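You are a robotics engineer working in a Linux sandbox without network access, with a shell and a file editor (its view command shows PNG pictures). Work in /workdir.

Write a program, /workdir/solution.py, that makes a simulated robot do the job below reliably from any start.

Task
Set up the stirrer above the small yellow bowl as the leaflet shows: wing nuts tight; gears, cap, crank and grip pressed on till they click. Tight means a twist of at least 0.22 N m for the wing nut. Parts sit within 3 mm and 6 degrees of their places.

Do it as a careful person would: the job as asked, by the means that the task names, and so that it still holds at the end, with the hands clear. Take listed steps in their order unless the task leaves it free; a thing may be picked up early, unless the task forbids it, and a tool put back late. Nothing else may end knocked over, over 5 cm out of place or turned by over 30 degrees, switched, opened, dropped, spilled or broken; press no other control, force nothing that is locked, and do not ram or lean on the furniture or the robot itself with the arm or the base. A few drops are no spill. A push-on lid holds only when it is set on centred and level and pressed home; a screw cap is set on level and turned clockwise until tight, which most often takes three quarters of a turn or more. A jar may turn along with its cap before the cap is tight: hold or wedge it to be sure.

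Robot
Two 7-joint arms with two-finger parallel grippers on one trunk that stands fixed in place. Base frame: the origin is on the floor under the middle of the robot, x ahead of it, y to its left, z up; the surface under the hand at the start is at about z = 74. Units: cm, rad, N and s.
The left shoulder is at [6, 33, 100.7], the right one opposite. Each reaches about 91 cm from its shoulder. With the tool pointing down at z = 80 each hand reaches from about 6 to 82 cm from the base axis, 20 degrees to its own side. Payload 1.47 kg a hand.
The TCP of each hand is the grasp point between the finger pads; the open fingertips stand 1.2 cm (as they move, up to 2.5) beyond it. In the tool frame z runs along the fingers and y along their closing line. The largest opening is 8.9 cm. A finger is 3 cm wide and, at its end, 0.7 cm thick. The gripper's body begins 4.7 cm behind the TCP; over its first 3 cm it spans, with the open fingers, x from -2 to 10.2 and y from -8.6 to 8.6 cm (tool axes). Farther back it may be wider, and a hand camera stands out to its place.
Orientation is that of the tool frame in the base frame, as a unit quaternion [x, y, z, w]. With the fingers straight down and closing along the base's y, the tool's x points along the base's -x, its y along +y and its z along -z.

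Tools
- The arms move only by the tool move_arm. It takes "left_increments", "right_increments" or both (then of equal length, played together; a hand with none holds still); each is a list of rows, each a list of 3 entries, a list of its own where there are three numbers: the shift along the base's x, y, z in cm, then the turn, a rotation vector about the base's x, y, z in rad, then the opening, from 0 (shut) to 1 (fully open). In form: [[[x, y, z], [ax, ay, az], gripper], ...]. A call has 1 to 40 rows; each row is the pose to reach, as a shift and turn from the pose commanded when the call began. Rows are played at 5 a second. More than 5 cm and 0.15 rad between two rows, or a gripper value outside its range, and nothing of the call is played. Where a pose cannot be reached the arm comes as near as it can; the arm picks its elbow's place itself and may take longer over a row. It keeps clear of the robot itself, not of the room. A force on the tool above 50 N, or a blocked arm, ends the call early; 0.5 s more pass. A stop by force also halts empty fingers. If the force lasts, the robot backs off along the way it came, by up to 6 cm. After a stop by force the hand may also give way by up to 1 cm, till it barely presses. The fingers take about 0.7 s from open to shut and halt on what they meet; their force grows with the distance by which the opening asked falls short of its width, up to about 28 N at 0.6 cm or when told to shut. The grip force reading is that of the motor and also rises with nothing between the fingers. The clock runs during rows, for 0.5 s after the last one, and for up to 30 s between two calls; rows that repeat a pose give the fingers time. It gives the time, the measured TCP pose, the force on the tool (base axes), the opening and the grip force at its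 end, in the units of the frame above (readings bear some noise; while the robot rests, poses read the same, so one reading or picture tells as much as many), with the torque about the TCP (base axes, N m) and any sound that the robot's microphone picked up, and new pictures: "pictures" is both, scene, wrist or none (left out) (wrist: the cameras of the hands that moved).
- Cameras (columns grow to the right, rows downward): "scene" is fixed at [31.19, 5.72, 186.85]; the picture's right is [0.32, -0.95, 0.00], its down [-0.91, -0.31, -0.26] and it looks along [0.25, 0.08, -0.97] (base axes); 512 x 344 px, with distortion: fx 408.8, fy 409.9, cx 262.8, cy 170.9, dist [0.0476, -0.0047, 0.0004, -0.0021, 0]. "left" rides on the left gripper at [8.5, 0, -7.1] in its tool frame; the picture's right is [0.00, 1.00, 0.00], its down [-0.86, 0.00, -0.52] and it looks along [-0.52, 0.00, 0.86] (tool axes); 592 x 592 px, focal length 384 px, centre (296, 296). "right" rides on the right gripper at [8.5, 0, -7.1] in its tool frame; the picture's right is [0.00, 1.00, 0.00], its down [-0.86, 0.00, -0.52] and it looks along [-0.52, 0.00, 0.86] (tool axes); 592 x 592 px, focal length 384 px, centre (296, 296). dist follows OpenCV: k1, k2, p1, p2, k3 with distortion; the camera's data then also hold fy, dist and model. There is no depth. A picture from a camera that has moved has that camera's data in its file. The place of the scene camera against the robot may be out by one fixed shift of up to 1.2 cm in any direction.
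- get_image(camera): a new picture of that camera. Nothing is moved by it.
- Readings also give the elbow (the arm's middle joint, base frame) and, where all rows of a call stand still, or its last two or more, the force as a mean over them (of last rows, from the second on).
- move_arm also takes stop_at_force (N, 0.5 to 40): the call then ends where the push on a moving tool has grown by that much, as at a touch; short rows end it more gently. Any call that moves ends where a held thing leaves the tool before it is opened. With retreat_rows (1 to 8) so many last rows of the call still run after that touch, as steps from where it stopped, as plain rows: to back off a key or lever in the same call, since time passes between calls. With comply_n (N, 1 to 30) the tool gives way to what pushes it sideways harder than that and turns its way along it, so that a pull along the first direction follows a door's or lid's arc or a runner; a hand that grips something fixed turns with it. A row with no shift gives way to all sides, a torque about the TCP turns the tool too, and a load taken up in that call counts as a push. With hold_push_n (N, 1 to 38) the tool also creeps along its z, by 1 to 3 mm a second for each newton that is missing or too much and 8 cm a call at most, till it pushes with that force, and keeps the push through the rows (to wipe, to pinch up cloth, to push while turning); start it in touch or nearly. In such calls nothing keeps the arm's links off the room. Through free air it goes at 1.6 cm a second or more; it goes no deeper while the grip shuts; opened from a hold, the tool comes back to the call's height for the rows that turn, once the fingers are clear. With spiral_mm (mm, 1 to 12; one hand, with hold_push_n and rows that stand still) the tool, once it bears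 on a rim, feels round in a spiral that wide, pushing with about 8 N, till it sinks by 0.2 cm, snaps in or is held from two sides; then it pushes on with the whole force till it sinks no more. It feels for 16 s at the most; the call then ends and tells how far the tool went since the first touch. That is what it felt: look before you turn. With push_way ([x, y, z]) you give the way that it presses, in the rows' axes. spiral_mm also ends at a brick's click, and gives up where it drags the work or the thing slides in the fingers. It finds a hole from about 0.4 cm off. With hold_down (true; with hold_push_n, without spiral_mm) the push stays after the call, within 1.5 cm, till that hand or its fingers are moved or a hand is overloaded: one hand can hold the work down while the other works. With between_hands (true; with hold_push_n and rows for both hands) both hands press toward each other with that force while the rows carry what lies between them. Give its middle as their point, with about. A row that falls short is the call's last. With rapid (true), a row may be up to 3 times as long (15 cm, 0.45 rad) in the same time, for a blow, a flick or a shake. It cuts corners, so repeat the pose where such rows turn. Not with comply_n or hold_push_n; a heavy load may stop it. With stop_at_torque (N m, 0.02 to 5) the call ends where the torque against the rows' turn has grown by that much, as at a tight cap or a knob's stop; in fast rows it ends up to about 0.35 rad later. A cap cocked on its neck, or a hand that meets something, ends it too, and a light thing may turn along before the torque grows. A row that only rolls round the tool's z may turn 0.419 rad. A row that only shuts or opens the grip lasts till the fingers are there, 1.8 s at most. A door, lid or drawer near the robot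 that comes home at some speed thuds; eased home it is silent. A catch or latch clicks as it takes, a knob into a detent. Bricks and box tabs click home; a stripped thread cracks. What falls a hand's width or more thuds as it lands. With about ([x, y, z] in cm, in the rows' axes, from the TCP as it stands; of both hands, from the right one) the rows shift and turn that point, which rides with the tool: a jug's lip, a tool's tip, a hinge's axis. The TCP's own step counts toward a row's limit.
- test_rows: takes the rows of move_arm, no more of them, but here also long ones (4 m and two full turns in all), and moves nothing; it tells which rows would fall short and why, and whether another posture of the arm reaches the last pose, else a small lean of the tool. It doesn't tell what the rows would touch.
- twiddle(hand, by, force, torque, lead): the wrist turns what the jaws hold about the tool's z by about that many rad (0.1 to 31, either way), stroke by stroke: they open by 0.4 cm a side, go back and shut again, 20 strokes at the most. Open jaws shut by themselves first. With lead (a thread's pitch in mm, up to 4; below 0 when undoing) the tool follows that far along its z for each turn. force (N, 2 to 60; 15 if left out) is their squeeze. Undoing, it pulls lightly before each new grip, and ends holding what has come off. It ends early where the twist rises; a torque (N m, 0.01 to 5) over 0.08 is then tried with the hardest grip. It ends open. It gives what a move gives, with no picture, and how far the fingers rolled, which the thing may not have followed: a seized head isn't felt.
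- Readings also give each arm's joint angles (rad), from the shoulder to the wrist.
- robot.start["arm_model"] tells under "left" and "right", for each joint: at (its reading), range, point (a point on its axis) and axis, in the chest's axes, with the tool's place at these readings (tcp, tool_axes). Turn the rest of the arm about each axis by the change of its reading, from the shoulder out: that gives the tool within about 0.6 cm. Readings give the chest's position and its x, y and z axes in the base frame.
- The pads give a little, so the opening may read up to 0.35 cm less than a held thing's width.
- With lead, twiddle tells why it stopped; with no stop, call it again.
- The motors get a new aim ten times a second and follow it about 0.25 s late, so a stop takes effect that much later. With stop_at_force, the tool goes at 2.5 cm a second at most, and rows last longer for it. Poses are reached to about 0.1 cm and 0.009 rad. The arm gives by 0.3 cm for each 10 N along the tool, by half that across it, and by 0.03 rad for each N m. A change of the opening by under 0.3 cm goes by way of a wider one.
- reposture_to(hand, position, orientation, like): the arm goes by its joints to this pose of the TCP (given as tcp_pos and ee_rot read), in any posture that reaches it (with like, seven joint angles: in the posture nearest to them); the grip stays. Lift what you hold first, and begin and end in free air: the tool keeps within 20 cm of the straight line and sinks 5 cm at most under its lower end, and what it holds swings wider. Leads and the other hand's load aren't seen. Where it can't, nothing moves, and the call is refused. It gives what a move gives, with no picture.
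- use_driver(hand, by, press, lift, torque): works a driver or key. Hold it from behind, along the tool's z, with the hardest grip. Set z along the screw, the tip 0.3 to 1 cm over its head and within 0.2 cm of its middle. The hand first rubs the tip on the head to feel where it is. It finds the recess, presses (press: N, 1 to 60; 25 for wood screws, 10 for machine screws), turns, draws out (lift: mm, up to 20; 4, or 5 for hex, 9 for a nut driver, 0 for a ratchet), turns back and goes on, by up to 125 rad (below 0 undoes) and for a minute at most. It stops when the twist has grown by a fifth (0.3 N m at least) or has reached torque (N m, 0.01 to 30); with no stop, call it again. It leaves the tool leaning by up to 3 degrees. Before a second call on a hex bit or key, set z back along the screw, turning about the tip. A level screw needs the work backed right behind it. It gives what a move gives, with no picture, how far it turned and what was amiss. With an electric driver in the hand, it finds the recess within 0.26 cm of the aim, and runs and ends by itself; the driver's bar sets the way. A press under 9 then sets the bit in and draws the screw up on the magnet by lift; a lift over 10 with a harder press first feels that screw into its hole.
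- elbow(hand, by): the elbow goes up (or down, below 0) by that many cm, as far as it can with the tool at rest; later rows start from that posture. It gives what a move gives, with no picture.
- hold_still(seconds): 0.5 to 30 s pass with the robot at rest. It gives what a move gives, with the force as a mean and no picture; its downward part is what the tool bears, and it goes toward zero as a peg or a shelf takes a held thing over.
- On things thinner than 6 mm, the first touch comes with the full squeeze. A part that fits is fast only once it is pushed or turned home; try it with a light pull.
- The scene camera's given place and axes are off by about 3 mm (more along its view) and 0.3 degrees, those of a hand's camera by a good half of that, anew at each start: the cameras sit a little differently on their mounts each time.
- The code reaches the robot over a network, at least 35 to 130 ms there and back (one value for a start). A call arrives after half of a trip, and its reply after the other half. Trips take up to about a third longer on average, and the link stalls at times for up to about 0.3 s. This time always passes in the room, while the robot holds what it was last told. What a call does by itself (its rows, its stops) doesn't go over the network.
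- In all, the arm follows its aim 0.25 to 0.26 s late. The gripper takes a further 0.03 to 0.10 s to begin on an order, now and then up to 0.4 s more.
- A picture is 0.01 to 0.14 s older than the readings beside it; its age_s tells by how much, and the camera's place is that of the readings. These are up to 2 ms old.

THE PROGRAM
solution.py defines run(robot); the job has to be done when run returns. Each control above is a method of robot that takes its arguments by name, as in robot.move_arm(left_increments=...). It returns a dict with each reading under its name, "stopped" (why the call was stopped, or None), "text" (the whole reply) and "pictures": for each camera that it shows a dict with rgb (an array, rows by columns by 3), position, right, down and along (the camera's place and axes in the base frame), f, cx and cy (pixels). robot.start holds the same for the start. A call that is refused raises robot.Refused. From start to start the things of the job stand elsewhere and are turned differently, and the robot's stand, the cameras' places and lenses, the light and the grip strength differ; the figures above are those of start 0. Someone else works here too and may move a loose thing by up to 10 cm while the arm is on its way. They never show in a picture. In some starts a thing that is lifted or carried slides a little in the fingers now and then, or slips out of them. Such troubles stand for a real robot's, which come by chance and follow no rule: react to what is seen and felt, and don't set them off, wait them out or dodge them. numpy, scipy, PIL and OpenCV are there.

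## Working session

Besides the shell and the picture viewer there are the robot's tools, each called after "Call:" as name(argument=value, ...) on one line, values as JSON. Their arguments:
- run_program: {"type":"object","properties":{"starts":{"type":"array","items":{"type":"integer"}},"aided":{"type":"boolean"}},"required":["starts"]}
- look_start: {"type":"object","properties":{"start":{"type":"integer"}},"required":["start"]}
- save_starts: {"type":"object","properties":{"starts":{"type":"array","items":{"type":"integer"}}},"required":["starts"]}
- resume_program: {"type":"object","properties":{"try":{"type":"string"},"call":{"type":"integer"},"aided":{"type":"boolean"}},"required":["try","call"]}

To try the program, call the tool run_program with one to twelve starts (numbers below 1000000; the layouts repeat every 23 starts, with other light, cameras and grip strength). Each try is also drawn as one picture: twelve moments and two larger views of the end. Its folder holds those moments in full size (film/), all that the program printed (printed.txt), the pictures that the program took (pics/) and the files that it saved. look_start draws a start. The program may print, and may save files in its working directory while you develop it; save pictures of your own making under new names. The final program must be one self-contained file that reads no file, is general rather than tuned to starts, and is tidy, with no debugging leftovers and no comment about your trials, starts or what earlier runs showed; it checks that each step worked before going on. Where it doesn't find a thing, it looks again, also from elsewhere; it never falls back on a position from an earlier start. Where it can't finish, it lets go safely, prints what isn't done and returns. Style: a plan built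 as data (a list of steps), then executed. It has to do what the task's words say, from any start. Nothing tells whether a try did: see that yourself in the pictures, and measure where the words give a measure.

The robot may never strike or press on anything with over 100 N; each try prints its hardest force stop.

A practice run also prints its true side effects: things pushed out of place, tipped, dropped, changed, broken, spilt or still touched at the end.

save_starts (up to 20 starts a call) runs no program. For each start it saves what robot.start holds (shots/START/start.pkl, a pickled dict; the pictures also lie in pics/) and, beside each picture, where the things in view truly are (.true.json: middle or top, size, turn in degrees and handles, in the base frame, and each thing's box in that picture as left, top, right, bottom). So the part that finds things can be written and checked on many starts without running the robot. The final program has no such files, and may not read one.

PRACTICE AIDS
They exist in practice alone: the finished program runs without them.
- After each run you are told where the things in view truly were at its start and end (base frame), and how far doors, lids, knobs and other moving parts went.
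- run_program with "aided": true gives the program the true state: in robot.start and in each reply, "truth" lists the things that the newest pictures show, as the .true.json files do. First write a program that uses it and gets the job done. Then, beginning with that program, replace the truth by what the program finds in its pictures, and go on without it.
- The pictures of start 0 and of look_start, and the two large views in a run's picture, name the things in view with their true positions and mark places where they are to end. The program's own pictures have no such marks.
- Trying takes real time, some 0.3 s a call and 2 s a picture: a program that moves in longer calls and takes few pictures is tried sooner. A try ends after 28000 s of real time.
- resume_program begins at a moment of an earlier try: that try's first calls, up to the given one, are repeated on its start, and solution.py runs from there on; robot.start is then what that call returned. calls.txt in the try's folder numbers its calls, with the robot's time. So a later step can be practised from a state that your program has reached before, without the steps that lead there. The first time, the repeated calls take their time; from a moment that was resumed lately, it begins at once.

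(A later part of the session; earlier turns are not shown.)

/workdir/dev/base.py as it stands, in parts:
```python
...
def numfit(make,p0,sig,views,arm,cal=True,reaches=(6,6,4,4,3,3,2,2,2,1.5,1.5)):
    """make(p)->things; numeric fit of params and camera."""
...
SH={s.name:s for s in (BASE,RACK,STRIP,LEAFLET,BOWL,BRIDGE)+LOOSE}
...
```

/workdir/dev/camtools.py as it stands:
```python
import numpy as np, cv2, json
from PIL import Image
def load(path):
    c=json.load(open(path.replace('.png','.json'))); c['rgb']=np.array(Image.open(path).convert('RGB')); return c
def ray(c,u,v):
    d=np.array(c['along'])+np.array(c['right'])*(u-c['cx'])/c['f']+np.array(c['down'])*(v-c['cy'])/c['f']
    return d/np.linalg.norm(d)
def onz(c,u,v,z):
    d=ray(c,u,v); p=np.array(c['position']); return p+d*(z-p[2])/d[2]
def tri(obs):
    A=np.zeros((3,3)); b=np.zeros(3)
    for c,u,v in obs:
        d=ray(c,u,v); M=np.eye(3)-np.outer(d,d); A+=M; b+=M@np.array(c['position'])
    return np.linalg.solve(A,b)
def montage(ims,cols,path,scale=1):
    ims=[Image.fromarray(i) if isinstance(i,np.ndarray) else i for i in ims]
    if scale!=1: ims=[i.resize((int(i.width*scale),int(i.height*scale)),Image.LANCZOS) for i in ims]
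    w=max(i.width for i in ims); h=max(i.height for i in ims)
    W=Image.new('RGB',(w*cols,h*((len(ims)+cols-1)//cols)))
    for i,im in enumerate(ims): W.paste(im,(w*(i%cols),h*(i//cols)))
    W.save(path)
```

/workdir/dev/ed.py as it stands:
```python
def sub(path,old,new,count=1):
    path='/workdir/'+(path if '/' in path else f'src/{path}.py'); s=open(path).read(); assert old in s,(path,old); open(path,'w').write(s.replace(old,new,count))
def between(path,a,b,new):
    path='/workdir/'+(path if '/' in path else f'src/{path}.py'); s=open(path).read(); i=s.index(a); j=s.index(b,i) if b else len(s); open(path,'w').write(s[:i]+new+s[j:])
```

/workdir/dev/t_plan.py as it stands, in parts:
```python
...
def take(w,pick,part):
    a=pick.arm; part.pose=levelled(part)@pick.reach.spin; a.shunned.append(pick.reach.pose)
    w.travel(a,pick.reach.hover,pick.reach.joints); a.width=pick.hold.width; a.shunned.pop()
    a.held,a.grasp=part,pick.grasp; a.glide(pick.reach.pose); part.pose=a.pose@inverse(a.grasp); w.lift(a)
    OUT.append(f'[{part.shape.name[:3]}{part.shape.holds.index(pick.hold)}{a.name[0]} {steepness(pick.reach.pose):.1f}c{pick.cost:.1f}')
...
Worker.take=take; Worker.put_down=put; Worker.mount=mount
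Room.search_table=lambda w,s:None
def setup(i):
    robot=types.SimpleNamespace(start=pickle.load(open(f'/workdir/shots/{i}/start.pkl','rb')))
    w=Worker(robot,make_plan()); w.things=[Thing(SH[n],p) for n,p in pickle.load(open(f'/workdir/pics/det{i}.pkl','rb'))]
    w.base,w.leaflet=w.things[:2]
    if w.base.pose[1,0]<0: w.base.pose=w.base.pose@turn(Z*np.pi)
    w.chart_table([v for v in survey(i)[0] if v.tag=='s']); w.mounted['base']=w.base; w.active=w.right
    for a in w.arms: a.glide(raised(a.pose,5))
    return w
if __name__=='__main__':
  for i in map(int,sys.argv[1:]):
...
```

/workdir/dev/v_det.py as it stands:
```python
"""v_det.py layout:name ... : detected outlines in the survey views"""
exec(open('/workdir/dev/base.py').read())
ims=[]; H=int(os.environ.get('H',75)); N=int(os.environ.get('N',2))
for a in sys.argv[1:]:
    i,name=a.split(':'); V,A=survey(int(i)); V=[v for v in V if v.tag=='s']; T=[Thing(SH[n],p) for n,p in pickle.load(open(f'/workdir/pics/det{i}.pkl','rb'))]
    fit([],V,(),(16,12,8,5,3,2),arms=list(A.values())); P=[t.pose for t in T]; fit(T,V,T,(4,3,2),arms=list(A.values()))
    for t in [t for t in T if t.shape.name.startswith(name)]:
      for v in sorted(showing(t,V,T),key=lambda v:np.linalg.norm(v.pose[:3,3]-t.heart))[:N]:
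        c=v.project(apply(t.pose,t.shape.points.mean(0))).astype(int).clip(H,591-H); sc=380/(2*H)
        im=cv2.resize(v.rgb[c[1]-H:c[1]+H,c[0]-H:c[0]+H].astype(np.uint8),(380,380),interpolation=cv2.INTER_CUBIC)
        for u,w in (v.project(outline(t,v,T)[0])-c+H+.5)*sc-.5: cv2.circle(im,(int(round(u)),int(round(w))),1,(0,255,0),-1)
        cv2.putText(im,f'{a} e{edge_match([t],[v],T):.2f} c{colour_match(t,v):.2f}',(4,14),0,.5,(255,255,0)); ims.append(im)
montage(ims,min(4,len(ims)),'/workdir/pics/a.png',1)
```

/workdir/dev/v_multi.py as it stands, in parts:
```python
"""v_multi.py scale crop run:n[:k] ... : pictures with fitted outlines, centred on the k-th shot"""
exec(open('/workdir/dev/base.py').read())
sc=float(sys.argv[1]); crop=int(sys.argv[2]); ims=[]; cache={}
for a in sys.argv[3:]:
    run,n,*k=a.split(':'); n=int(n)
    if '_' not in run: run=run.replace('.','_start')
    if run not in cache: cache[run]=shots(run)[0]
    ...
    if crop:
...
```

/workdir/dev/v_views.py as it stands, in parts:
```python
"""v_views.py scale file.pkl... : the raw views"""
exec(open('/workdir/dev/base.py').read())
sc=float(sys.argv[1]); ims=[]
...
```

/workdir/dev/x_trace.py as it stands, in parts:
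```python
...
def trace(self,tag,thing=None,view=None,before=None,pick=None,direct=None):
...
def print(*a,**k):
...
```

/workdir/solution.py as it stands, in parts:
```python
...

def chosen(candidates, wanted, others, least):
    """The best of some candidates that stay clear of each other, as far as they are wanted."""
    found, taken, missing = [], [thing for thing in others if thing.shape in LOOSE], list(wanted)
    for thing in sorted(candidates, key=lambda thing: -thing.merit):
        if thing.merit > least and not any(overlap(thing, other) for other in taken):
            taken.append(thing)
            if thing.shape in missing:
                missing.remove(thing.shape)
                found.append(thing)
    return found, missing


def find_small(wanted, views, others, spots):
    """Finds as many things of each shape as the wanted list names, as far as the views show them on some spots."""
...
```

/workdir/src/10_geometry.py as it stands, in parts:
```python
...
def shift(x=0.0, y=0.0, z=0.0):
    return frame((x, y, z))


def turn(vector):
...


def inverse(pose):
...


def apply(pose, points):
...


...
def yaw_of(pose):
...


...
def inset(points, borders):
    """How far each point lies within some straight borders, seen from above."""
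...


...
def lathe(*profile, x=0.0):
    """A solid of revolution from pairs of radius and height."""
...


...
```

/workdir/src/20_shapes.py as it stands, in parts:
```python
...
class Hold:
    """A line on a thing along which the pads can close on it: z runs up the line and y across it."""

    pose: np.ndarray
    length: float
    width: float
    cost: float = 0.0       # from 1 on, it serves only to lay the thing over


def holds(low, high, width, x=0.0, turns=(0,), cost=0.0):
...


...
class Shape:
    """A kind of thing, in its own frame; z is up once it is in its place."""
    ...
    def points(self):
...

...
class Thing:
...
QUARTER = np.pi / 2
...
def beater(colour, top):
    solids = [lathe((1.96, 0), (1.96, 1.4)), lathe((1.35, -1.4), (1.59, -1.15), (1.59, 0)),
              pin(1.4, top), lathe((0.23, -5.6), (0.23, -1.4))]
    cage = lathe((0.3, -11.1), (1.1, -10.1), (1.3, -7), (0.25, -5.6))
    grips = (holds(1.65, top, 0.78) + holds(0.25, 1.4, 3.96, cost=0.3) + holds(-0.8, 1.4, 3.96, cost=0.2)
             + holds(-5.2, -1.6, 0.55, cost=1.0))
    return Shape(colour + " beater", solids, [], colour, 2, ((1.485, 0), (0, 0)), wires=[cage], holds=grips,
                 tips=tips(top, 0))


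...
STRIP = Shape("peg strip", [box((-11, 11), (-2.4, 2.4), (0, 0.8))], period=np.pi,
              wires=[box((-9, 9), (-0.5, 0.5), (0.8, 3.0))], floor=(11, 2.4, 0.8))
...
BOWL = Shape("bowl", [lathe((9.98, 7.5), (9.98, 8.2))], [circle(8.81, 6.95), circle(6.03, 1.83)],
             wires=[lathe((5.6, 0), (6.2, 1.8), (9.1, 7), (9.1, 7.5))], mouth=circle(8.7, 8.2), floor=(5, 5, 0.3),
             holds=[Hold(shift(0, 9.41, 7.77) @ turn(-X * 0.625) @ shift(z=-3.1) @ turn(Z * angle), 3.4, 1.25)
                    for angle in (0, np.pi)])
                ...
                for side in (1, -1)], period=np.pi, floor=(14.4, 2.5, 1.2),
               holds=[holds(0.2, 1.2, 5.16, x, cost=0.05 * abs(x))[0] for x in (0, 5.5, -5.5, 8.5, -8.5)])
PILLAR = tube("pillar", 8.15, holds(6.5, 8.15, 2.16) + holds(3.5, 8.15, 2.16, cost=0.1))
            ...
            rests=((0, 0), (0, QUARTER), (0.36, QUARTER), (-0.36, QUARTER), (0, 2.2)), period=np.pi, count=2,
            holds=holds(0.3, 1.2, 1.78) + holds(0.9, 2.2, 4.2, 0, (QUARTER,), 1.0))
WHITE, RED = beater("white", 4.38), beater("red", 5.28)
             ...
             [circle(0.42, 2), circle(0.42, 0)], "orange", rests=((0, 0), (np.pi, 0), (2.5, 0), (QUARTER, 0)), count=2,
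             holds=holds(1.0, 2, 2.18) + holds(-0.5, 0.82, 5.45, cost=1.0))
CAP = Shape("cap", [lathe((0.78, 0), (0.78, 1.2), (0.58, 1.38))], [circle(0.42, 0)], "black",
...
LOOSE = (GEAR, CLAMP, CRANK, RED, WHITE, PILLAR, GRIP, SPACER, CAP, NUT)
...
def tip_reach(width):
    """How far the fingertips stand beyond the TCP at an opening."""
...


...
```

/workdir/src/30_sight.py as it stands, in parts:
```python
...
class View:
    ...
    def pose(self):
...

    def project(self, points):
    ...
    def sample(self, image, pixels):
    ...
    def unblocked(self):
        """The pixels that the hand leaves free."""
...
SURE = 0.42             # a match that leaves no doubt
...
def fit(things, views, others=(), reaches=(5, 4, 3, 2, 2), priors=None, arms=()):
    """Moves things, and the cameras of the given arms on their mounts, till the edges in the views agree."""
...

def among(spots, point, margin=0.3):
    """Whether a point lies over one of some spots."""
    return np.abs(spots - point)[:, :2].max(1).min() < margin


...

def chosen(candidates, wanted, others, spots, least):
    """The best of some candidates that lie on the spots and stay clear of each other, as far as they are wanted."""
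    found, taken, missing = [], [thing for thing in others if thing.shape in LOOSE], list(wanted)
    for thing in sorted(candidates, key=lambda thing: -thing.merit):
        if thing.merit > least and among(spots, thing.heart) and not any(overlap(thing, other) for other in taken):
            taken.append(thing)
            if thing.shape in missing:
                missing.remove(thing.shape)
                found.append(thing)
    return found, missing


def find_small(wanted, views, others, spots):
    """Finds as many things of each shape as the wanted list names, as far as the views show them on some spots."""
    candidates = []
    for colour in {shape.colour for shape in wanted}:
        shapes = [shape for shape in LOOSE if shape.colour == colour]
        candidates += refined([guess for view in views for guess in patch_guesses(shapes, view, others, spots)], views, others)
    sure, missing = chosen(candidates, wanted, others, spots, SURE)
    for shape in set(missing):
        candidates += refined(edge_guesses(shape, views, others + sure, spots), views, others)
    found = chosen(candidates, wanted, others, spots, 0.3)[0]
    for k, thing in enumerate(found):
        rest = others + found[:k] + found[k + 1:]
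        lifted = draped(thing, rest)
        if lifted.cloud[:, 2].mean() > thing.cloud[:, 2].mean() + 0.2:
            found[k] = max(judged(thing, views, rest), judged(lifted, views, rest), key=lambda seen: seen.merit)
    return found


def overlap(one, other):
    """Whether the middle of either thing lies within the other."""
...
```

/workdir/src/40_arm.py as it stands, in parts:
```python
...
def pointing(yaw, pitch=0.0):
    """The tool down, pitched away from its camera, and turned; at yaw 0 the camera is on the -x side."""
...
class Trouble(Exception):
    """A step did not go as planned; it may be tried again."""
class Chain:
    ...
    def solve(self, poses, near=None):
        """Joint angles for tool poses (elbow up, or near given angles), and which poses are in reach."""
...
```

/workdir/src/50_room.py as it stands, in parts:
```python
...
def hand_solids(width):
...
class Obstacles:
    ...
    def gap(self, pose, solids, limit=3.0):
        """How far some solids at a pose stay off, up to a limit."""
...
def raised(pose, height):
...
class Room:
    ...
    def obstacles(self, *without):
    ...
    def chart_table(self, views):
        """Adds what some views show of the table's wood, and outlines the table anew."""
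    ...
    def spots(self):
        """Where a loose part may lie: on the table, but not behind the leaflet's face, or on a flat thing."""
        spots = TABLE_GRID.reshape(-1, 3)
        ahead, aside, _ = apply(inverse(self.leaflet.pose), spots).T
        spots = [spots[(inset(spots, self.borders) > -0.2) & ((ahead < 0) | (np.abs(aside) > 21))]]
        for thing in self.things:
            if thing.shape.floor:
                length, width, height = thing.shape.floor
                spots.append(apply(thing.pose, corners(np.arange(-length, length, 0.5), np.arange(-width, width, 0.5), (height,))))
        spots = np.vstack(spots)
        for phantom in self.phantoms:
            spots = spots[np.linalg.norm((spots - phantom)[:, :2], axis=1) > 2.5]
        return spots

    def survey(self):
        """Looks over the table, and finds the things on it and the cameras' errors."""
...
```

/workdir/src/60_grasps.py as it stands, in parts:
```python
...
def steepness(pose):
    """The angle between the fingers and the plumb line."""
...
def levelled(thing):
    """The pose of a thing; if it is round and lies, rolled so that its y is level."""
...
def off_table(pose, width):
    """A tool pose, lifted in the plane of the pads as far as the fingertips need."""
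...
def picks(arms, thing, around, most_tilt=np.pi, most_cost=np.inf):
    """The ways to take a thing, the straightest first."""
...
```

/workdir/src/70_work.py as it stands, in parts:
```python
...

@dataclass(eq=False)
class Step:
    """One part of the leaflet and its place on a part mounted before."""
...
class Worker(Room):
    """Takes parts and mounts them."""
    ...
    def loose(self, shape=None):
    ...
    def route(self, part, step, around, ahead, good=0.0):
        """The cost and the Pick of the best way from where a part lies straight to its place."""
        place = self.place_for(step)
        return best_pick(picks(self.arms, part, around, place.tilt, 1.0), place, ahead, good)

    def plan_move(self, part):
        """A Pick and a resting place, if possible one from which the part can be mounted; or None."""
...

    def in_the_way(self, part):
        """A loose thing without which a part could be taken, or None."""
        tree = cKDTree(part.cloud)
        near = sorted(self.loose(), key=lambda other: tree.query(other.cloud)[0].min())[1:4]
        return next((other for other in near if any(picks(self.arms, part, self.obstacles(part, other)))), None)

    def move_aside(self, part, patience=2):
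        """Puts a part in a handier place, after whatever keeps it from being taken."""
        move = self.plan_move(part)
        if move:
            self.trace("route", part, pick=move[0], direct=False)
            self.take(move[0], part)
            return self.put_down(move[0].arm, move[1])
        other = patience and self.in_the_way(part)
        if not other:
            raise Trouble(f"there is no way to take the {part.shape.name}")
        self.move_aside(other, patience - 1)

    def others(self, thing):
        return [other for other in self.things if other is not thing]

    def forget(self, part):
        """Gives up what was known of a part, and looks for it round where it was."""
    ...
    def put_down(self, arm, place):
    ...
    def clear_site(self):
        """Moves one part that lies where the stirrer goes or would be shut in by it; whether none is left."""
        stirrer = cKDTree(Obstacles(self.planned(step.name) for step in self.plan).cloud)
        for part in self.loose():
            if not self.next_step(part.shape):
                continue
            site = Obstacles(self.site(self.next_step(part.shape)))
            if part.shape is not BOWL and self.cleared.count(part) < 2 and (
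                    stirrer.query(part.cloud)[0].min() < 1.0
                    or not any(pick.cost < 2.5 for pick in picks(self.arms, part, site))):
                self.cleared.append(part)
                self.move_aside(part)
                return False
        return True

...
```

View /workdir/pics/a.png

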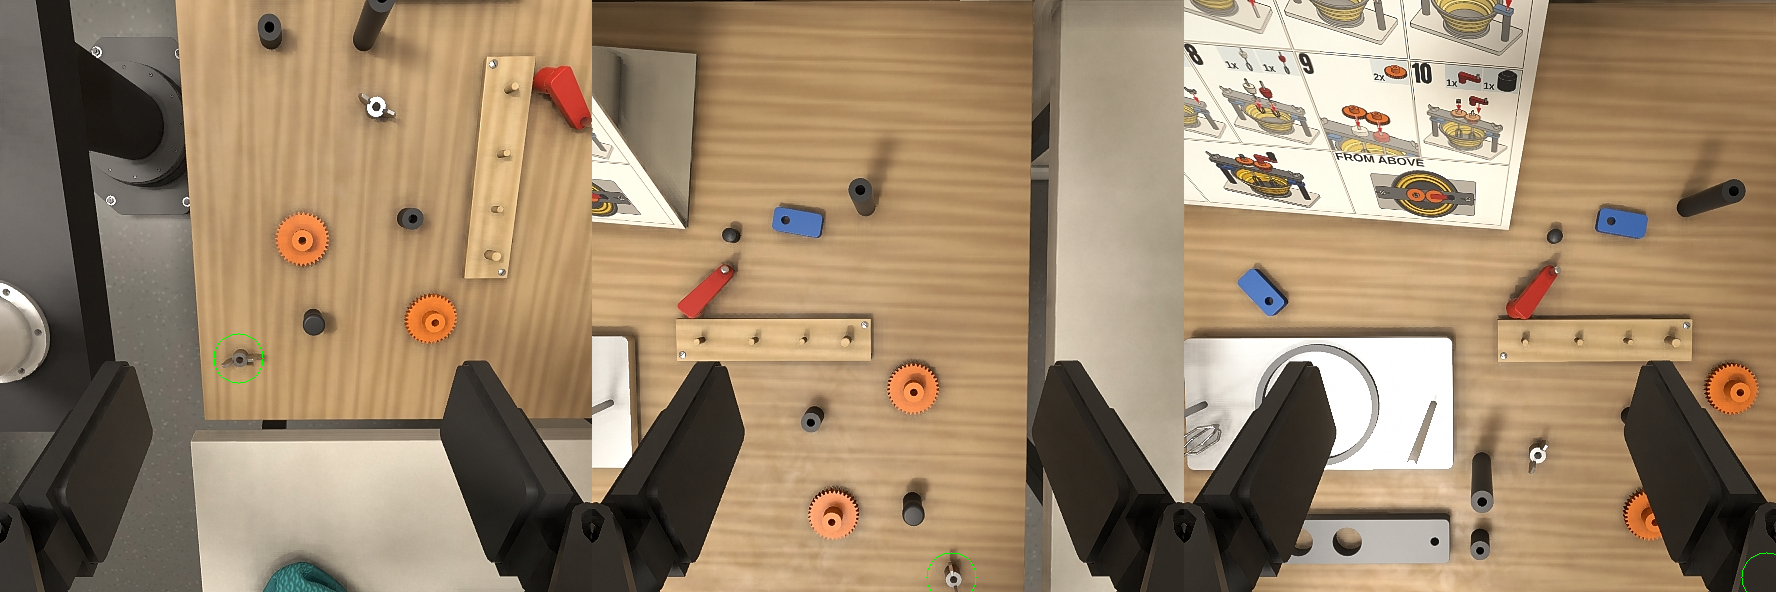

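```bash
cd /workdir; export OMP_NUM_THREADS=1 OPENBLAS_NUM_THREADS=1; cat > /tmp/e.py <<'E'
from ed import *
sub('50_room','inset(spots, self.borders) > -0.2','inset(spots, self.borders) > 0.3')
sub('30_sight','def among(spots, point, margin=0.3)','def among(spots, point, margin)')
between('30_sight','def chosen(','def find_small','''def chosen(candidates, wanted, others, least):
    """The best of some candidates that stay clear of each other, as far as they are wanted."""
    found, taken, missing = [], [thing for thing in others if thing.shape in LOOSE], list(wanted)
    for thing in sorted(candidates, key=lambda thing: -thing.merit):
        if thing.merit > least and not any(overlap(thing, other) for other in taken):
            taken.append(thing)
            if thing.shape in missing:
                missing.remove(thing.shape)
                found.append(thing)
    return found, missing


''')
sub('30_sight','chosen(candidates, wanted, others, spots, SURE)','chosen([thing for thing in candidates if among(spots, thing.heart, 0.3)], wanted, others, SURE)')
sub('30_sight','chosen(candidates, wanted, others, spots, 0.3)','chosen([thing for thing in candidates if among(spots, thing.heart, 0.8)], wanted, others, 0.3)')
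sub('20_shapes','''    cost: float = 0.0       # from 1 on, it serves only to lay the thing over
''','''    cost: float = 0.0
''')
sub('20_shapes','''@dataclass(eq=False)
class Hold:''','''MAKESHIFT, LAST_RESORT = 1.0, 2.5    # the costs of holds that serve only to lay a thing over, and of those it may swing in


@dataclass(eq=False)
class Hold:''')
sub('20_shapes','''holds=[holds(0.2, 1.2, 5.16, x, cost=0.05 * abs(x))[0] for x in (0, 5.5, -5.5, 8.5, -8.5)])''',
'''holds=[holds(0.2, 1.2, 5.16, x, cost=0.1 * abs(x) + LAST_RESORT * (abs(x) > 3))[0]
                      for x in (0, 2.8, -2.8, 5.5, -5.5, 8.5, -8.5)])''')
sub('20_shapes','holds(-5.2, -1.6, 0.55, cost=1.0)','holds(-5.2, -1.6, 0.55, cost=MAKESHIFT)')
sub('20_shapes','(QUARTER,), 1.0))','(QUARTER,), MAKESHIFT))')
sub('20_shapes','5.45, cost=1.0)','5.45, cost=MAKESHIFT)')
sub('70_work','around, place.tilt, 1.0)','around, place.tilt, MAKESHIFT)')
sub('70_work','pick.cost < 2.5 for pick','pick.cost < LAST_RESORT for pick')
between('70_work','    def in_the_way(','    def others(','''    def in_the_way(self, part):
        """A loose thing without which a part could be taken well, or None."""
        tree = cKDTree(part.cloud)
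        near = sorted(self.loose(), key=lambda other: tree.query(other.cloud)[0].min())[1:4]
        return next((other for other in near
                     if any(picks(self.arms, part, self.obstacles(part, other), most_cost=LAST_RESORT))), None)

    def move_aside(self, part, patience=2):
        """Puts a part in a handier place, after whatever keeps it from being taken."""
        move = self.plan_move(part)
        other = patience and (not move or move[0].hold.cost > LAST_RESORT) and self.in_the_way(part)
        if other:
            return self.move_aside(other, patience - 1)
        if not move:
            self.forget(part)
            raise Trouble(f"there is no way to take the {part.shape.name}")
        self.trace("route", part, pick=move[0], direct=False)
        self.take(move[0], part)
        self.put_down(move[0].arm, move[1])

''')
sub('dev/t_plan.py',"Room.search_table=lambda w,s:None","Room.search_table=Worker.forget=lambda w,s:None")
sub('dev/t_plan.py',"w.chart_table([v for v in survey(i)[0] if v.tag=='s'])","w.chart_table([v for v in survey(i)[0] if v.tag=='s'])")
E
PYTHONPATH=dev python /tmp/e.py
(python dev/t_plan.py 0 3 18 10 > /tmp/o1 &  python dev/t_plan.py 9 21 22 8 > /tmp/o2; wait); cat /tmp/o1 /tmp/o2
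```

```text
0: !!there is no way to take the white beater!!FAIL8s [bri1l 0.8c1.7/0.8c0.9]3s !!there is no way to take the wing nut!!FAIL2s [win0r 0.0c0.0/0.0c0.1*[50  0]][win0l 0.0c0.1/0.0c0.2]2s !!there is no way to take the white beater!!FAIL5s [cra1r 0.1c0.2/0.1c0.1*[47  0]][cra1l 0.2c0.3/0.2c0.2]2s total 35s
3: [bow1l 0.6c1.5/0.6c1.5*[41 57]][bow1l 0.6c1.5/0.6c1.5*[41 57]][bow1l 0.6c1.5/0.6c1.5]15s [red2l 0.6c1.9/0.3c0.2*[35 69]][pil0l 0.0c0.1/0.0c0.1]4s [whi0l 0.9c1.2/0.6c0.4]2s [cra1l 1.1c1.9/1.1c1.7*[32 -6]][cra0l 0.2c0.4/0.2c0.3]3s total 34s
18: !!there is no way to take the crank!!FAIL3s [win0l 0.4c0.5/0.4c0.3*[47 -6]][win0l 0.0c0.1/0.0c0.1]1s [whi0l 0.2c0.3/1.3c2.0]2s [red0l 0.4c1.0/0.4c0.5*[50 57]][red0l 0.5c0.5/1.0c1.2]5s !!there is no way to take the crank!!FAIL1s total 20s
10: [bri0l 0.0c0.1/0.0c0.0*[35  6]][bow1l 0.6c1.5/0.6c1.5]8s [cra3r 0.3c1.0/1.4c2.3*[40 -8]][cra0l 0.2c0.2/0.0c0.1]4s total 25s
9: !!there is no way to take the white beater!!FAIL6s !!there is no way to take the white beater!!FAIL5s [red0l 0.5c0.9/1.0c1.2]3s [cra0r 0.2c0.2/0.3c0.4*[42 -8]][cra0l 0.2c0.2/0.2c0.2]2s total 29s
21: !!there is no way to take the red beater!!FAIL9s [whi0l 0.1c0.1/0.0c0.1*[44 69]][bri1l 0.8c1.5/0.8c0.8]4s [whi0l 0.5c0.3/1.0c1.2]2s !!there is no way to take the red beater!!FAIL6s [cra2r 0.2c1.0!glide/1.2c2.0*[33 -7]][cap0l 0.0c0.1/0.0c0.0]3s !!there is no way to take the crank!!FAIL0s total 34s
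22: [bow1l 0.6c1.5/0.6c1.5]7s [bri1l 1.0c1.8/1.0c1.3]2s [win0r 0.0c0.1/0.0c0.1*[44 -3]][win0l 0.0c0.1/0.0c0.0]2s !glide[whi0l 0.3c0.4/0.3c0.3*[47 57]][whi0l 0.7c0.5/0.8c0.8]5s [red3l 0.4c2.5/0.3c0.2*[47 57]][red0l 0.7c0.5/0.8c0.8]5s [cra0r 0.1c0.3/0.1c0.3*[ 42 -11]][cra0l 0.2c0.2/0.2c0.2]2s total 31s
8: [bow1l 0.6c1.5/0.6c1.5]5s [win0r 0.0c0.1/0.0c0.0*[44 -9]][win0l 0.0c0.1/0.0c0.0]2s [win0r 0.2c0.1/0.2c0.1*[44 -9]][win0l 0.0c0.1/0.0c0.0]2s [whi2l 0.4c1.0/0.3c0.2*[32 66]][whi0l 0.7c0.8/0.8c0.7]5s [red3l 0.3c1.2/0.3c0.3*[47 63]][red0l 0.5c0.4/1.0c1.1]5s total 29s
```

```bash
cd /workdir; export OMP_NUM_THREADS=1 OPENBLAS_NUM_THREADS=1; cat > dev/v_map.py <<'E'
"""v_map.py layouts : ortho mosaic of the survey"""
exec(open('/workdir/dev/base.py').read())
ims=[]; s=6; x0,x1,y0,y1=24,96,-52,78
for i in sys.argv[1:]:
    V=[v for v in survey(int(i))[0] if v.tag=='s']
    Xg,Yg=np.meshgrid(np.arange(x1,x0,-1/s),np.arange(y1,y0,-1/s),indexing='ij'); G=np.stack([Xg,Yg,np.full_like(Xg,75)],-1)
    best=np.full(Xg.shape,9.); im=np.zeros(G.shape,np.uint8)
    for v in V:
        p=v.project(G); ok=v.sample(np.pad(v.unblocked[2:-2,2:-2],2),p)>0; d=G-v.pose[:3,3]; c=np.linalg.norm(d[...,:2],axis=-1)/-d[...,2]+9*~ok
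        im[c<best]=v.sample(v.rgb,p)[c<best].clip(0,255); best=np.minimum(best,c)
    for x in range(30,x1,10): cv2.putText(im,str(x),(0,int((x1-x)*s)+4),0,.4,(0,255,0))
    for y in range(-50,y1,10): cv2.putText(im,str(y),(int((y1-y)*s)-8,12),0,.4,(0,255,0))
    cv2.putText(im,'L'+i,(30,40),0,.8,(255,255,0),2); ims.append(im)
montage(ims,min(2,len(ims)),'/workdir/pics/a.png',1)
E
python dev/v_map.py 0 3 9 18 21 22
python - <<'E'
exec(open('/workdir/dev/base.py').read())
for i,ns in (0,('white beater','wing nut')),(3,('red beater',)),(9,('white beater',)),(18,('crank',)),(21,('red beater','crank')),(22,('red beater','white beater')):
    for n,p in pickle.load(open(f'pics/det{i}.pkl','rb')):
        if n in ns: print(i,n,p[:3,3].round(1),'z',p[:3,2].round(2),'x',p[:3,0].round(2))
E
```

```text
0 white beater [80.  46.3 76. ] z [-0.83 -0.55  0.09] x [-0.07 -0.05 -1.  ]
0 wing nut [ 68.2 -12.7  74. ] z [0. 0. 1.] x [ 0.79  0.61 -0.  ]
0 wing nut [ 61.7 -25.8  74. ] z [-0.  0.  1.] x [ 0.95  0.3  -0.  ]
3 red beater [51.4 38.  76. ] z [-0.11 -0.99  0.09] x [-0.01 -0.09 -1.  ]
9 white beater [70.4 54.2 76. ] z [ 0.93 -0.36  0.08] x [ 0.08 -0.03 -1.  ]
18 crank [ 69.7 -10.6  75.2] z [-0.39 -0.08  0.92] x [-0.8  -0.45 -0.39]
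21 crank [47.3 -7.2 75.1] z [0.86 0.5  0.  ] x [-0.5   0.86 -0.06]
21 red beater [61.1 54.7 76. ] z [ 0.23 -0.97  0.09] x [ 0.02 -0.08 -1.  ]
22 red beater [75.2 34.6 76. ] z [-0.17  0.98  0.09] x [-0.01  0.08 -1.  ]
22 white beater [79.6 39.4 76. ] z [ 0.69 -0.72  0.09] x [ 0.06 -0.06 -1.  ]
```

View /workdir/pics/a.png

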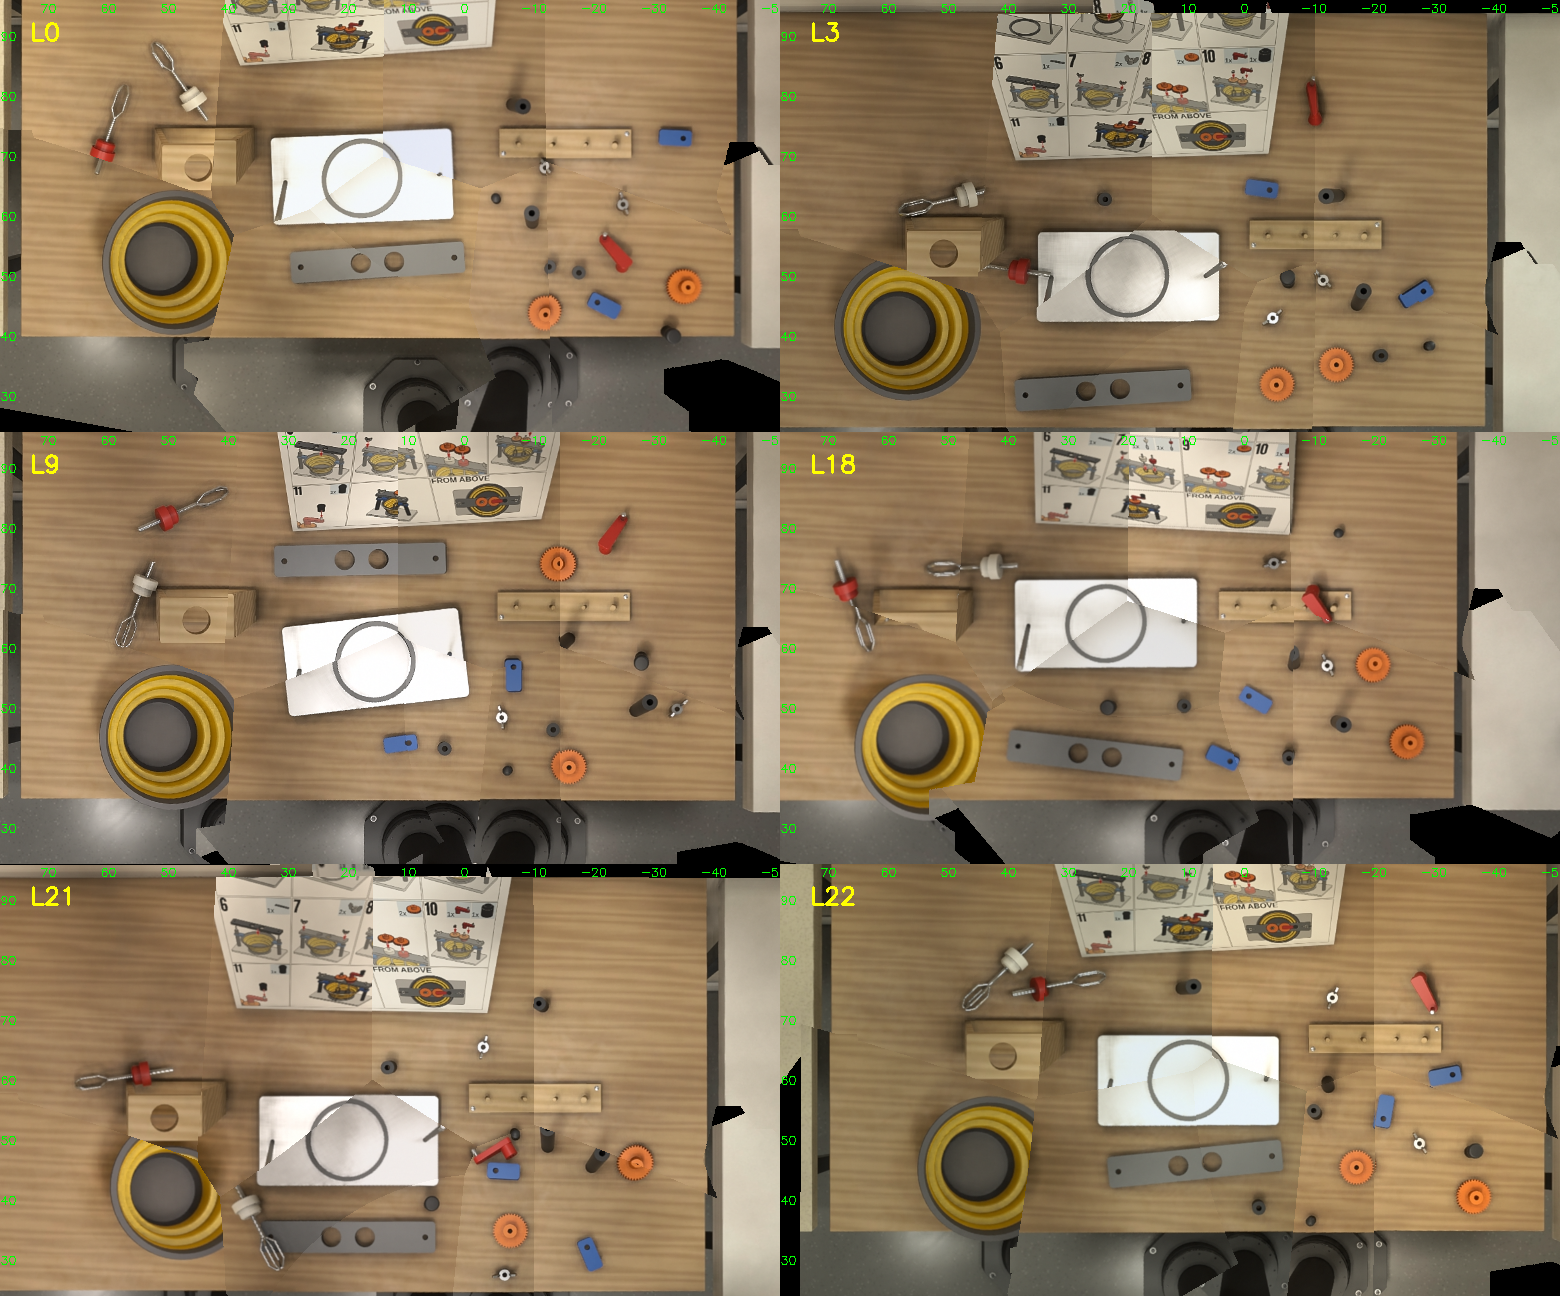

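```bash
cd /workdir; export OMP_NUM_THREADS=1 OPENBLAS_NUM_THREADS=1; cat > dev/t_brute.py <<'E'
exec(open('/workdir/dev/t_plan.py').read().replace("if __name__=='__main__':","if 0:"))
for a in sys.argv[1:]:
    i,name=a.split(':'); w=setup(int(i)); part=[t for t in w.things if t.shape.name.startswith(name)][0]
    around=w.obstacles(part,*[t for t in w.things if t.shape is BOWL]); arm=w.left; pose=levelled(part); top=part.shape.solids[2].points[:,2].max()
    for z,width in (top-.6,.78),(top-1.5,.78),(.7,3.96),(-.7,3.2),(-2.5,.55),(-3.5,.55),(-4.5,.55),(-5.5,.55),(-7.5,2.3),(-8.5,2.3),(-9.5,2.3):
        T=[];K=[]
        for tilt in np.arange(.4,2.75,.1):
            for roll in np.arange(-.9,.91,.1):
              for s in 1,-1:
                t=pose@shift(z=z)@turn(Z*(roll+np.pi*(s<0)))@pointing(0,s*tilt)
                if t[2,2]>0: t=pose@shift(z=z)@turn(Z*(roll+np.pi*(s>0)))@pointing(0,s*tilt)
                t=off_table(t@shift(z=.8-tip_reach(width)),width)
                l=apply(inverse(t),apply(pose,Z*z))
                if tip_reach(width)-l[2]>.1 and abs(l[0])<1.4: T.append(t); K.append((tilt*s,roll))
        if not T: continue
        ok=arm.chain.solve(T)[1]; R=[]
        for t,k in itertools.compress(zip(T,K),ok):
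            g=min(around.gap(raised(t@shift(z=-b),.8),hand_solids(width+1),2) for b in(0,2,5,9))
            R.append((round(min(g,.9),2)-.01*abs(k[1]),*np.round(k,1),round(steepness(t),2)))
        R.sort(reverse=True); print(a,round(z,1),len(T),ok.sum(),sum(r[0]>.15 for r in R),np.array(R[:1]).round(2))
E
(python dev/t_brute.py 0:white > /tmp/o1 &  python dev/t_brute.py 9:white 21:red > /tmp/o2; wait); cat /tmp/o1 /tmp/o2; H=90 N=2 python dev/v_det.py 18:crank 18:peg 0:peg 0:white
```

```text
0:white 3.8 848 293 0 [[-1.31  0.4   0.6   1.16]]
0:white 2.9 840 274 0 [[-1.41  1.3  -0.3   0.35]]
0:white 0.7 464 131 0 [[-1.13  1.1  -0.4   0.54]]
0:white -0.7 476 124 0 [[-0.91  1.3  -0.    0.19]]
0:white -2.5 728 159 0 [[-0.23  1.2  -0.1   0.3 ]]
0:white -3.5 664 132 0 [[-0.14  1.1  -0.2   0.43]]
0:white -4.5 604 113 1 [[ 0.32  1.1  -0.1   0.4 ]]
0:white -5.5 532 96 1 [[ 0.24  1.1  -0.    0.39]]
0:white -7.5 296 36 4 [[ 0.49  0.9  -0.2   0.61]]
0:white -8.5 236 20 3 [[0.69 1.   0.1  0.49]]
0:white -9.5 216 14 2 [[ 0.61  0.9  -0.    0.59]]
9:white 3.8 844 332 15 [[ 0.89  2.2  -0.8   1.03]]
9:white 2.9 840 337 21 [[ 0.89  2.2  -0.7   0.97]]
9:white 0.7 464 225 0 [[-0.3  -2.6  -0.5   1.18]]
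9:white -0.7 472 235 0 [[ 0.02 -2.5  -0.5   1.1 ]]
9:white -2.5 716 345 78 [[ 0.9  -2.6  -0.2   1.12]]
9:white -3.5 652 331 103 [[ 0.9  -2.4  -0.    0.91]]
9:white -4.5 588 317 124 [[ 0.9   2.2  -0.    0.71]]
9:white -5.5 528 297 132 [[ 0.9   2.2  -0.    0.71]]
9:white -7.5 296 200 100 [[ 0.9   2.2  -0.    0.71]]
9:white -8.5 236 171 89 [[ 0.9   2.2  -0.    0.71]]
9:white -9.5 216 160 88 [[ 0.9   2.2  -0.    0.71]]
21:red 4.7 852 592 16 [[ 0.5   0.6  -0.5   0.97]]
21:red 3.8 848 586 7 [[ 0.42  0.6  -0.5   0.97]]
21:red 0.7 464 410 0 [[-0.6   0.4  -0.4   1.12]]
21:red -0.7 472 404 0 [[-0.48  0.4  -0.4   1.12]]
21:red -2.5 716 495 0 [[-0.16  0.9  -0.6   0.8 ]]
21:red -3.5 652 458 0 [[-0.   -2.4  -0.    0.92]]
21:red -4.5 592 425 30 [[ 0.33 -2.7   0.1   1.22]]
21:red -5.5 528 395 117 [[ 0.9  -2.6  -0.    1.12]]
21:red -7.5 292 256 96 [[ 0.9   2.2  -0.    0.72]]
21:red -8.5 236 204 77 [[ 0.9   2.2  -0.    0.72]]
21:red -9.5 216 184 74 [[ 0.9   2.2  -0.    0.72]]Traceback (most recent call last):
  File "/workdir/dev/v_det.py", line 12, in <module>
    cv2.putText(im,f'{a} e{edge_match([t],[v],T):.2f} c{colour_match(t,v):.2f}',(4,14),0,.5,(255,255,0)); ims.append(im)
                                                        ~~~~~~~~~~~~^^^^^
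  File "/workdir/src/30_sight.py", line 263, in colour_match
    patch = view.colours[thing.shape.colour][window] & cv2.dilate(inside, np.ones((11, 11), np.uint8))
            ~~~~~~~~~~~~^^^^^^^^^^^^^^^^^^^^
KeyError: ''
```

View /workdir/pics/a.png

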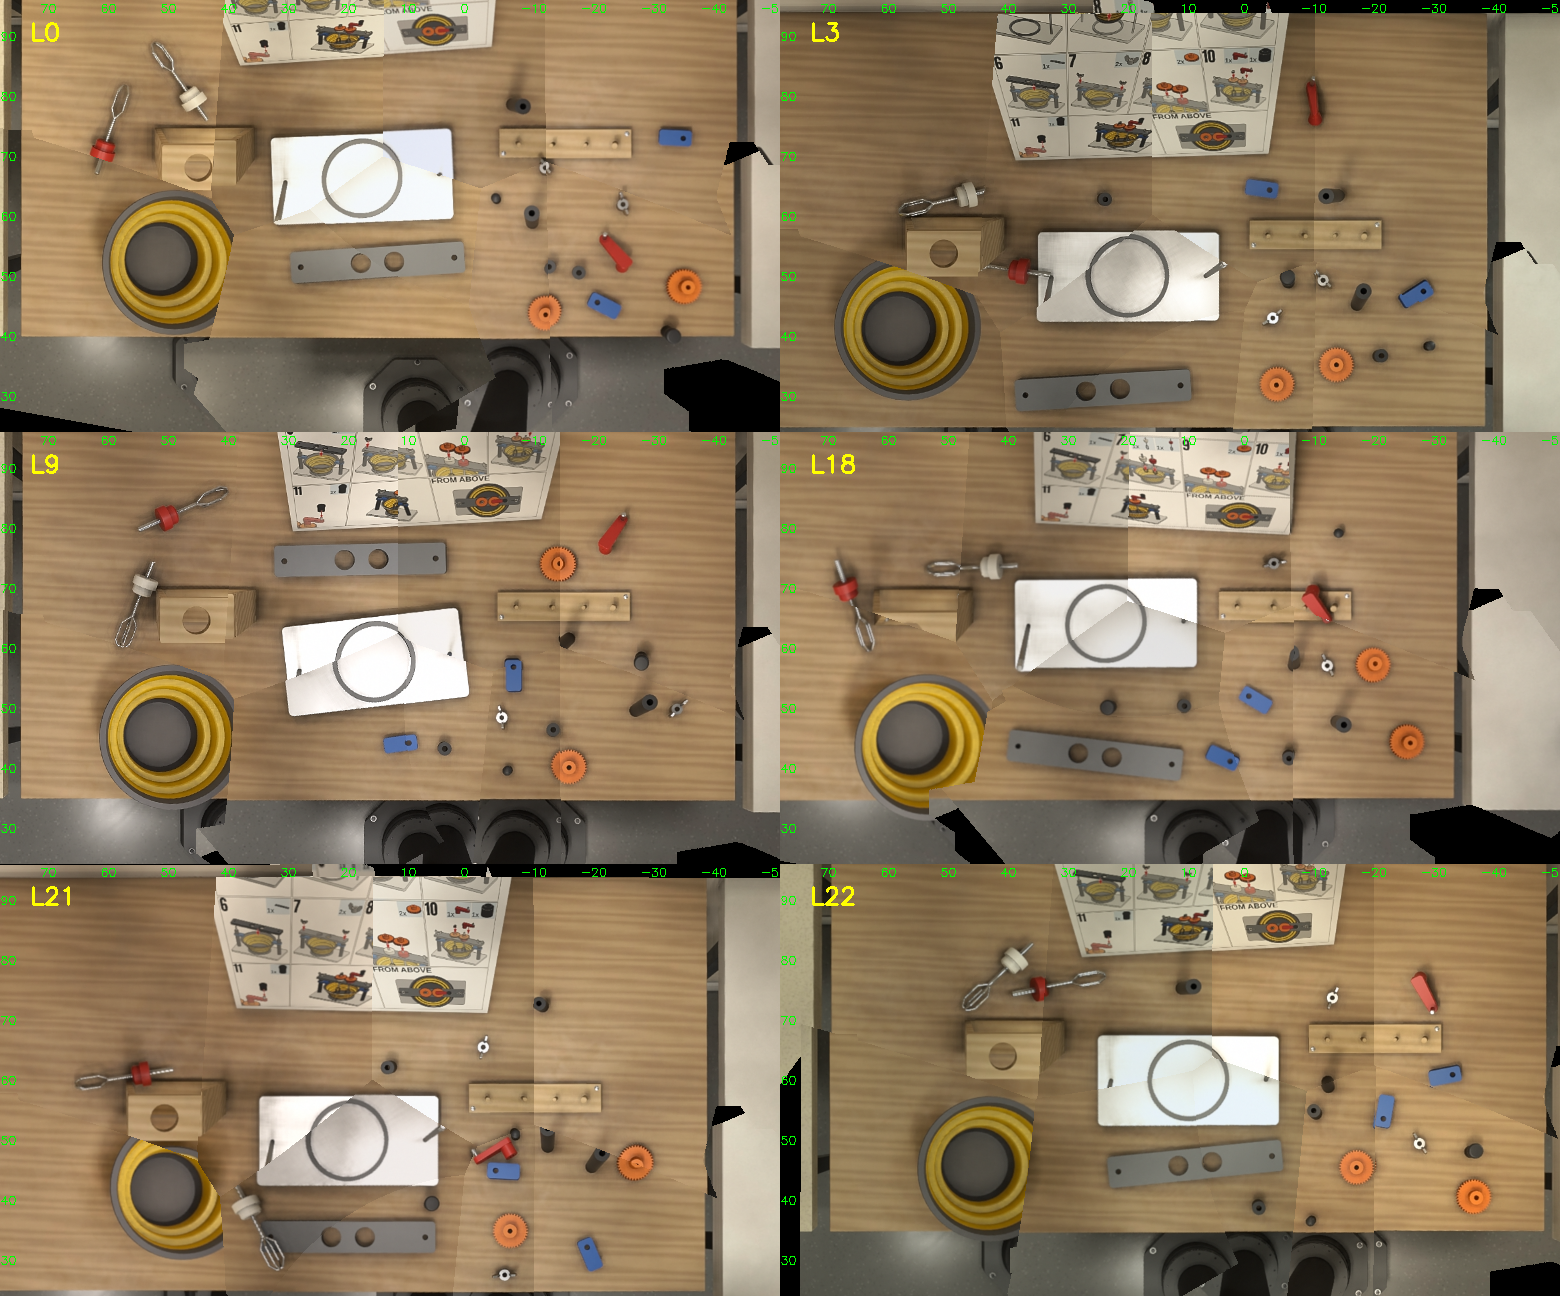

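```bash
cd /workdir; export OMP_NUM_THREADS=1 OPENBLAS_NUM_THREADS=1; grep -HE ' held .* edge 0\.([012]|3[0-2])' runs/019_*/log.txt runs/02*/log.txt | sed -E 's/runs.//; s/.log.txt.//; s/ +/ /g' | cut -c1-120; sed -i 's/c{colour_match(t,v):.2f}/c{colour_match(t,v) if t.shape.colour else 0:.2f}/' dev/v_det.py;  H=130 N=2 python dev/v_det.py 18:peg 0:peg; cp pics/a.png pics/b.png
```

```text
019_start19 250 held white beater d[0.01 -0.03 0.00][-0.0 -0.0 0.0] edge 0.27 col 0.36 #23
019_start19 286 held red beater d[-0.00 0.01 -0.00][0.0 0.0 -0.0] edge 0.03 col 0.12 #27
021_start31 840 held red beater d[0.00 -0.00 0.02][-0.0 -0.0 0.0] edge 0.07 col 0.66 #57
021_start33 380 held bridge d[-0.01 0.01 -0.01][0.0 -0.0 -0.0] edge 0.10 #34
021_start33 437 held bridge d[0.00 -0.01 -0.02][0.0 0.0 -0.0] edge 0.07 #35
021_start33 439 held bridge d[0.00 0.01 -0.00][-0.0 -0.0 0.0] edge 0.13 #36
021_start33 506 held bridge d[-0.03 -0.01 -0.00][0.0 -0.0 -0.1] edge 0.09 #37
021_start33 554 held bridge d[-0.00 0.01 0.04][0.0 0.0 -0.1] edge 0.09 #43
021_start38 304 held spacer d[-0.00 -0.00 -0.00][0.0 0.0 0.0] edge 0.02 col 0.82 #26
021_start39 934 held cap d[0.02 -0.44 0.18][-9.3 0.1 -0.1] edge 0.32 col 0.94 #62
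021_start42 704 held white beater d[-0.00 0.02 0.01][-0.0 0.0 -0.0] edge 0.32 col 0.47 #45
```

View /workdir/pics/b.png

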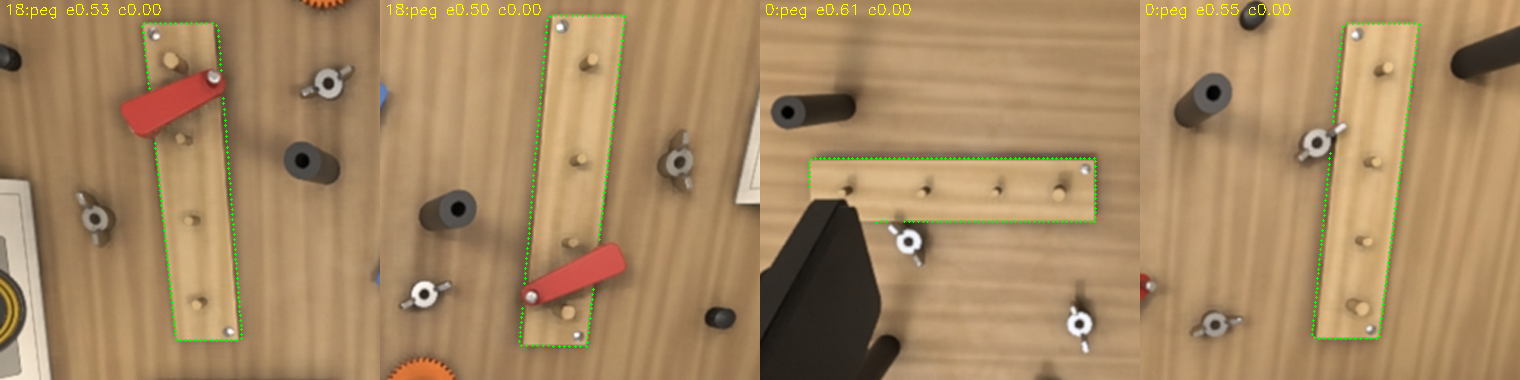

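```bash
cd /workdir; export OMP_NUM_THREADS=1 OPENBLAS_NUM_THREADS=1; cat > /tmp/t.py <<'E'
exec(open('/workdir/dev/base.py').read())
for i in 0,4,9,14:
    V,A=survey(i); V=[v for v in V if v.tag=='s']; T=[Thing(SH[n],p) for n,p in pickle.load(open(f'/workdir/pics/det{i}.pkl','rb'))]
    fit([],V,(),(16,12,8,5,3,2),arms=list(A.values())); fit(T,V,T,(4,3,2),arms=list(A.values()))
    s=[t for t in T if t.shape is STRIP][0]; V=[v for v in V if v.arm.name=='right']
    def make(p): return [Thing(Shape('p',[lathe((p[3*k+1],.8),(p[3*k+1],p[3*k+2]),x=p[3*k])]),s.pose) for k in range(4)]
    p,e=numfit(make,[8.4,.3,2.6,2.4,.3,2.6,-3.3,.3,2.6,-8.2,.4,2.6],[.5,.1,.5]*4,V,A['right'],cal=False); print(i,yaw_of(s.pose),p.round(2))
E
python /tmp/t.py | grep -v rms; python dev/v_multi.py 0.66 0 019.19:27 021.31:57 021.38:26 021.39:62 021.33:34 021.33:43 019.19:23 021.42:45
```

```text
0 1.5736687238392242 [ 8.01  0.31  2.14  2.27  0.13  2.33 -3.48  0.29  2.2  -8.29  0.47  2.55]
4 1.5710267635322246 [ 8.    0.31  2.18  2.04  0.31  2.19 -3.49  0.28  2.25 -8.27  0.44  2.56]
9 1.5721348467559442 [ 8.02  0.34  2.05  2.03  0.34  2.04 -3.48  0.32  2.16 -8.28  0.47  2.53]
14 1.5758852558801453 [ 8.01  0.32  2.19  2.04  0.32  2.14 -3.48  0.3   2.17 -8.27  0.45  2.54]
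```

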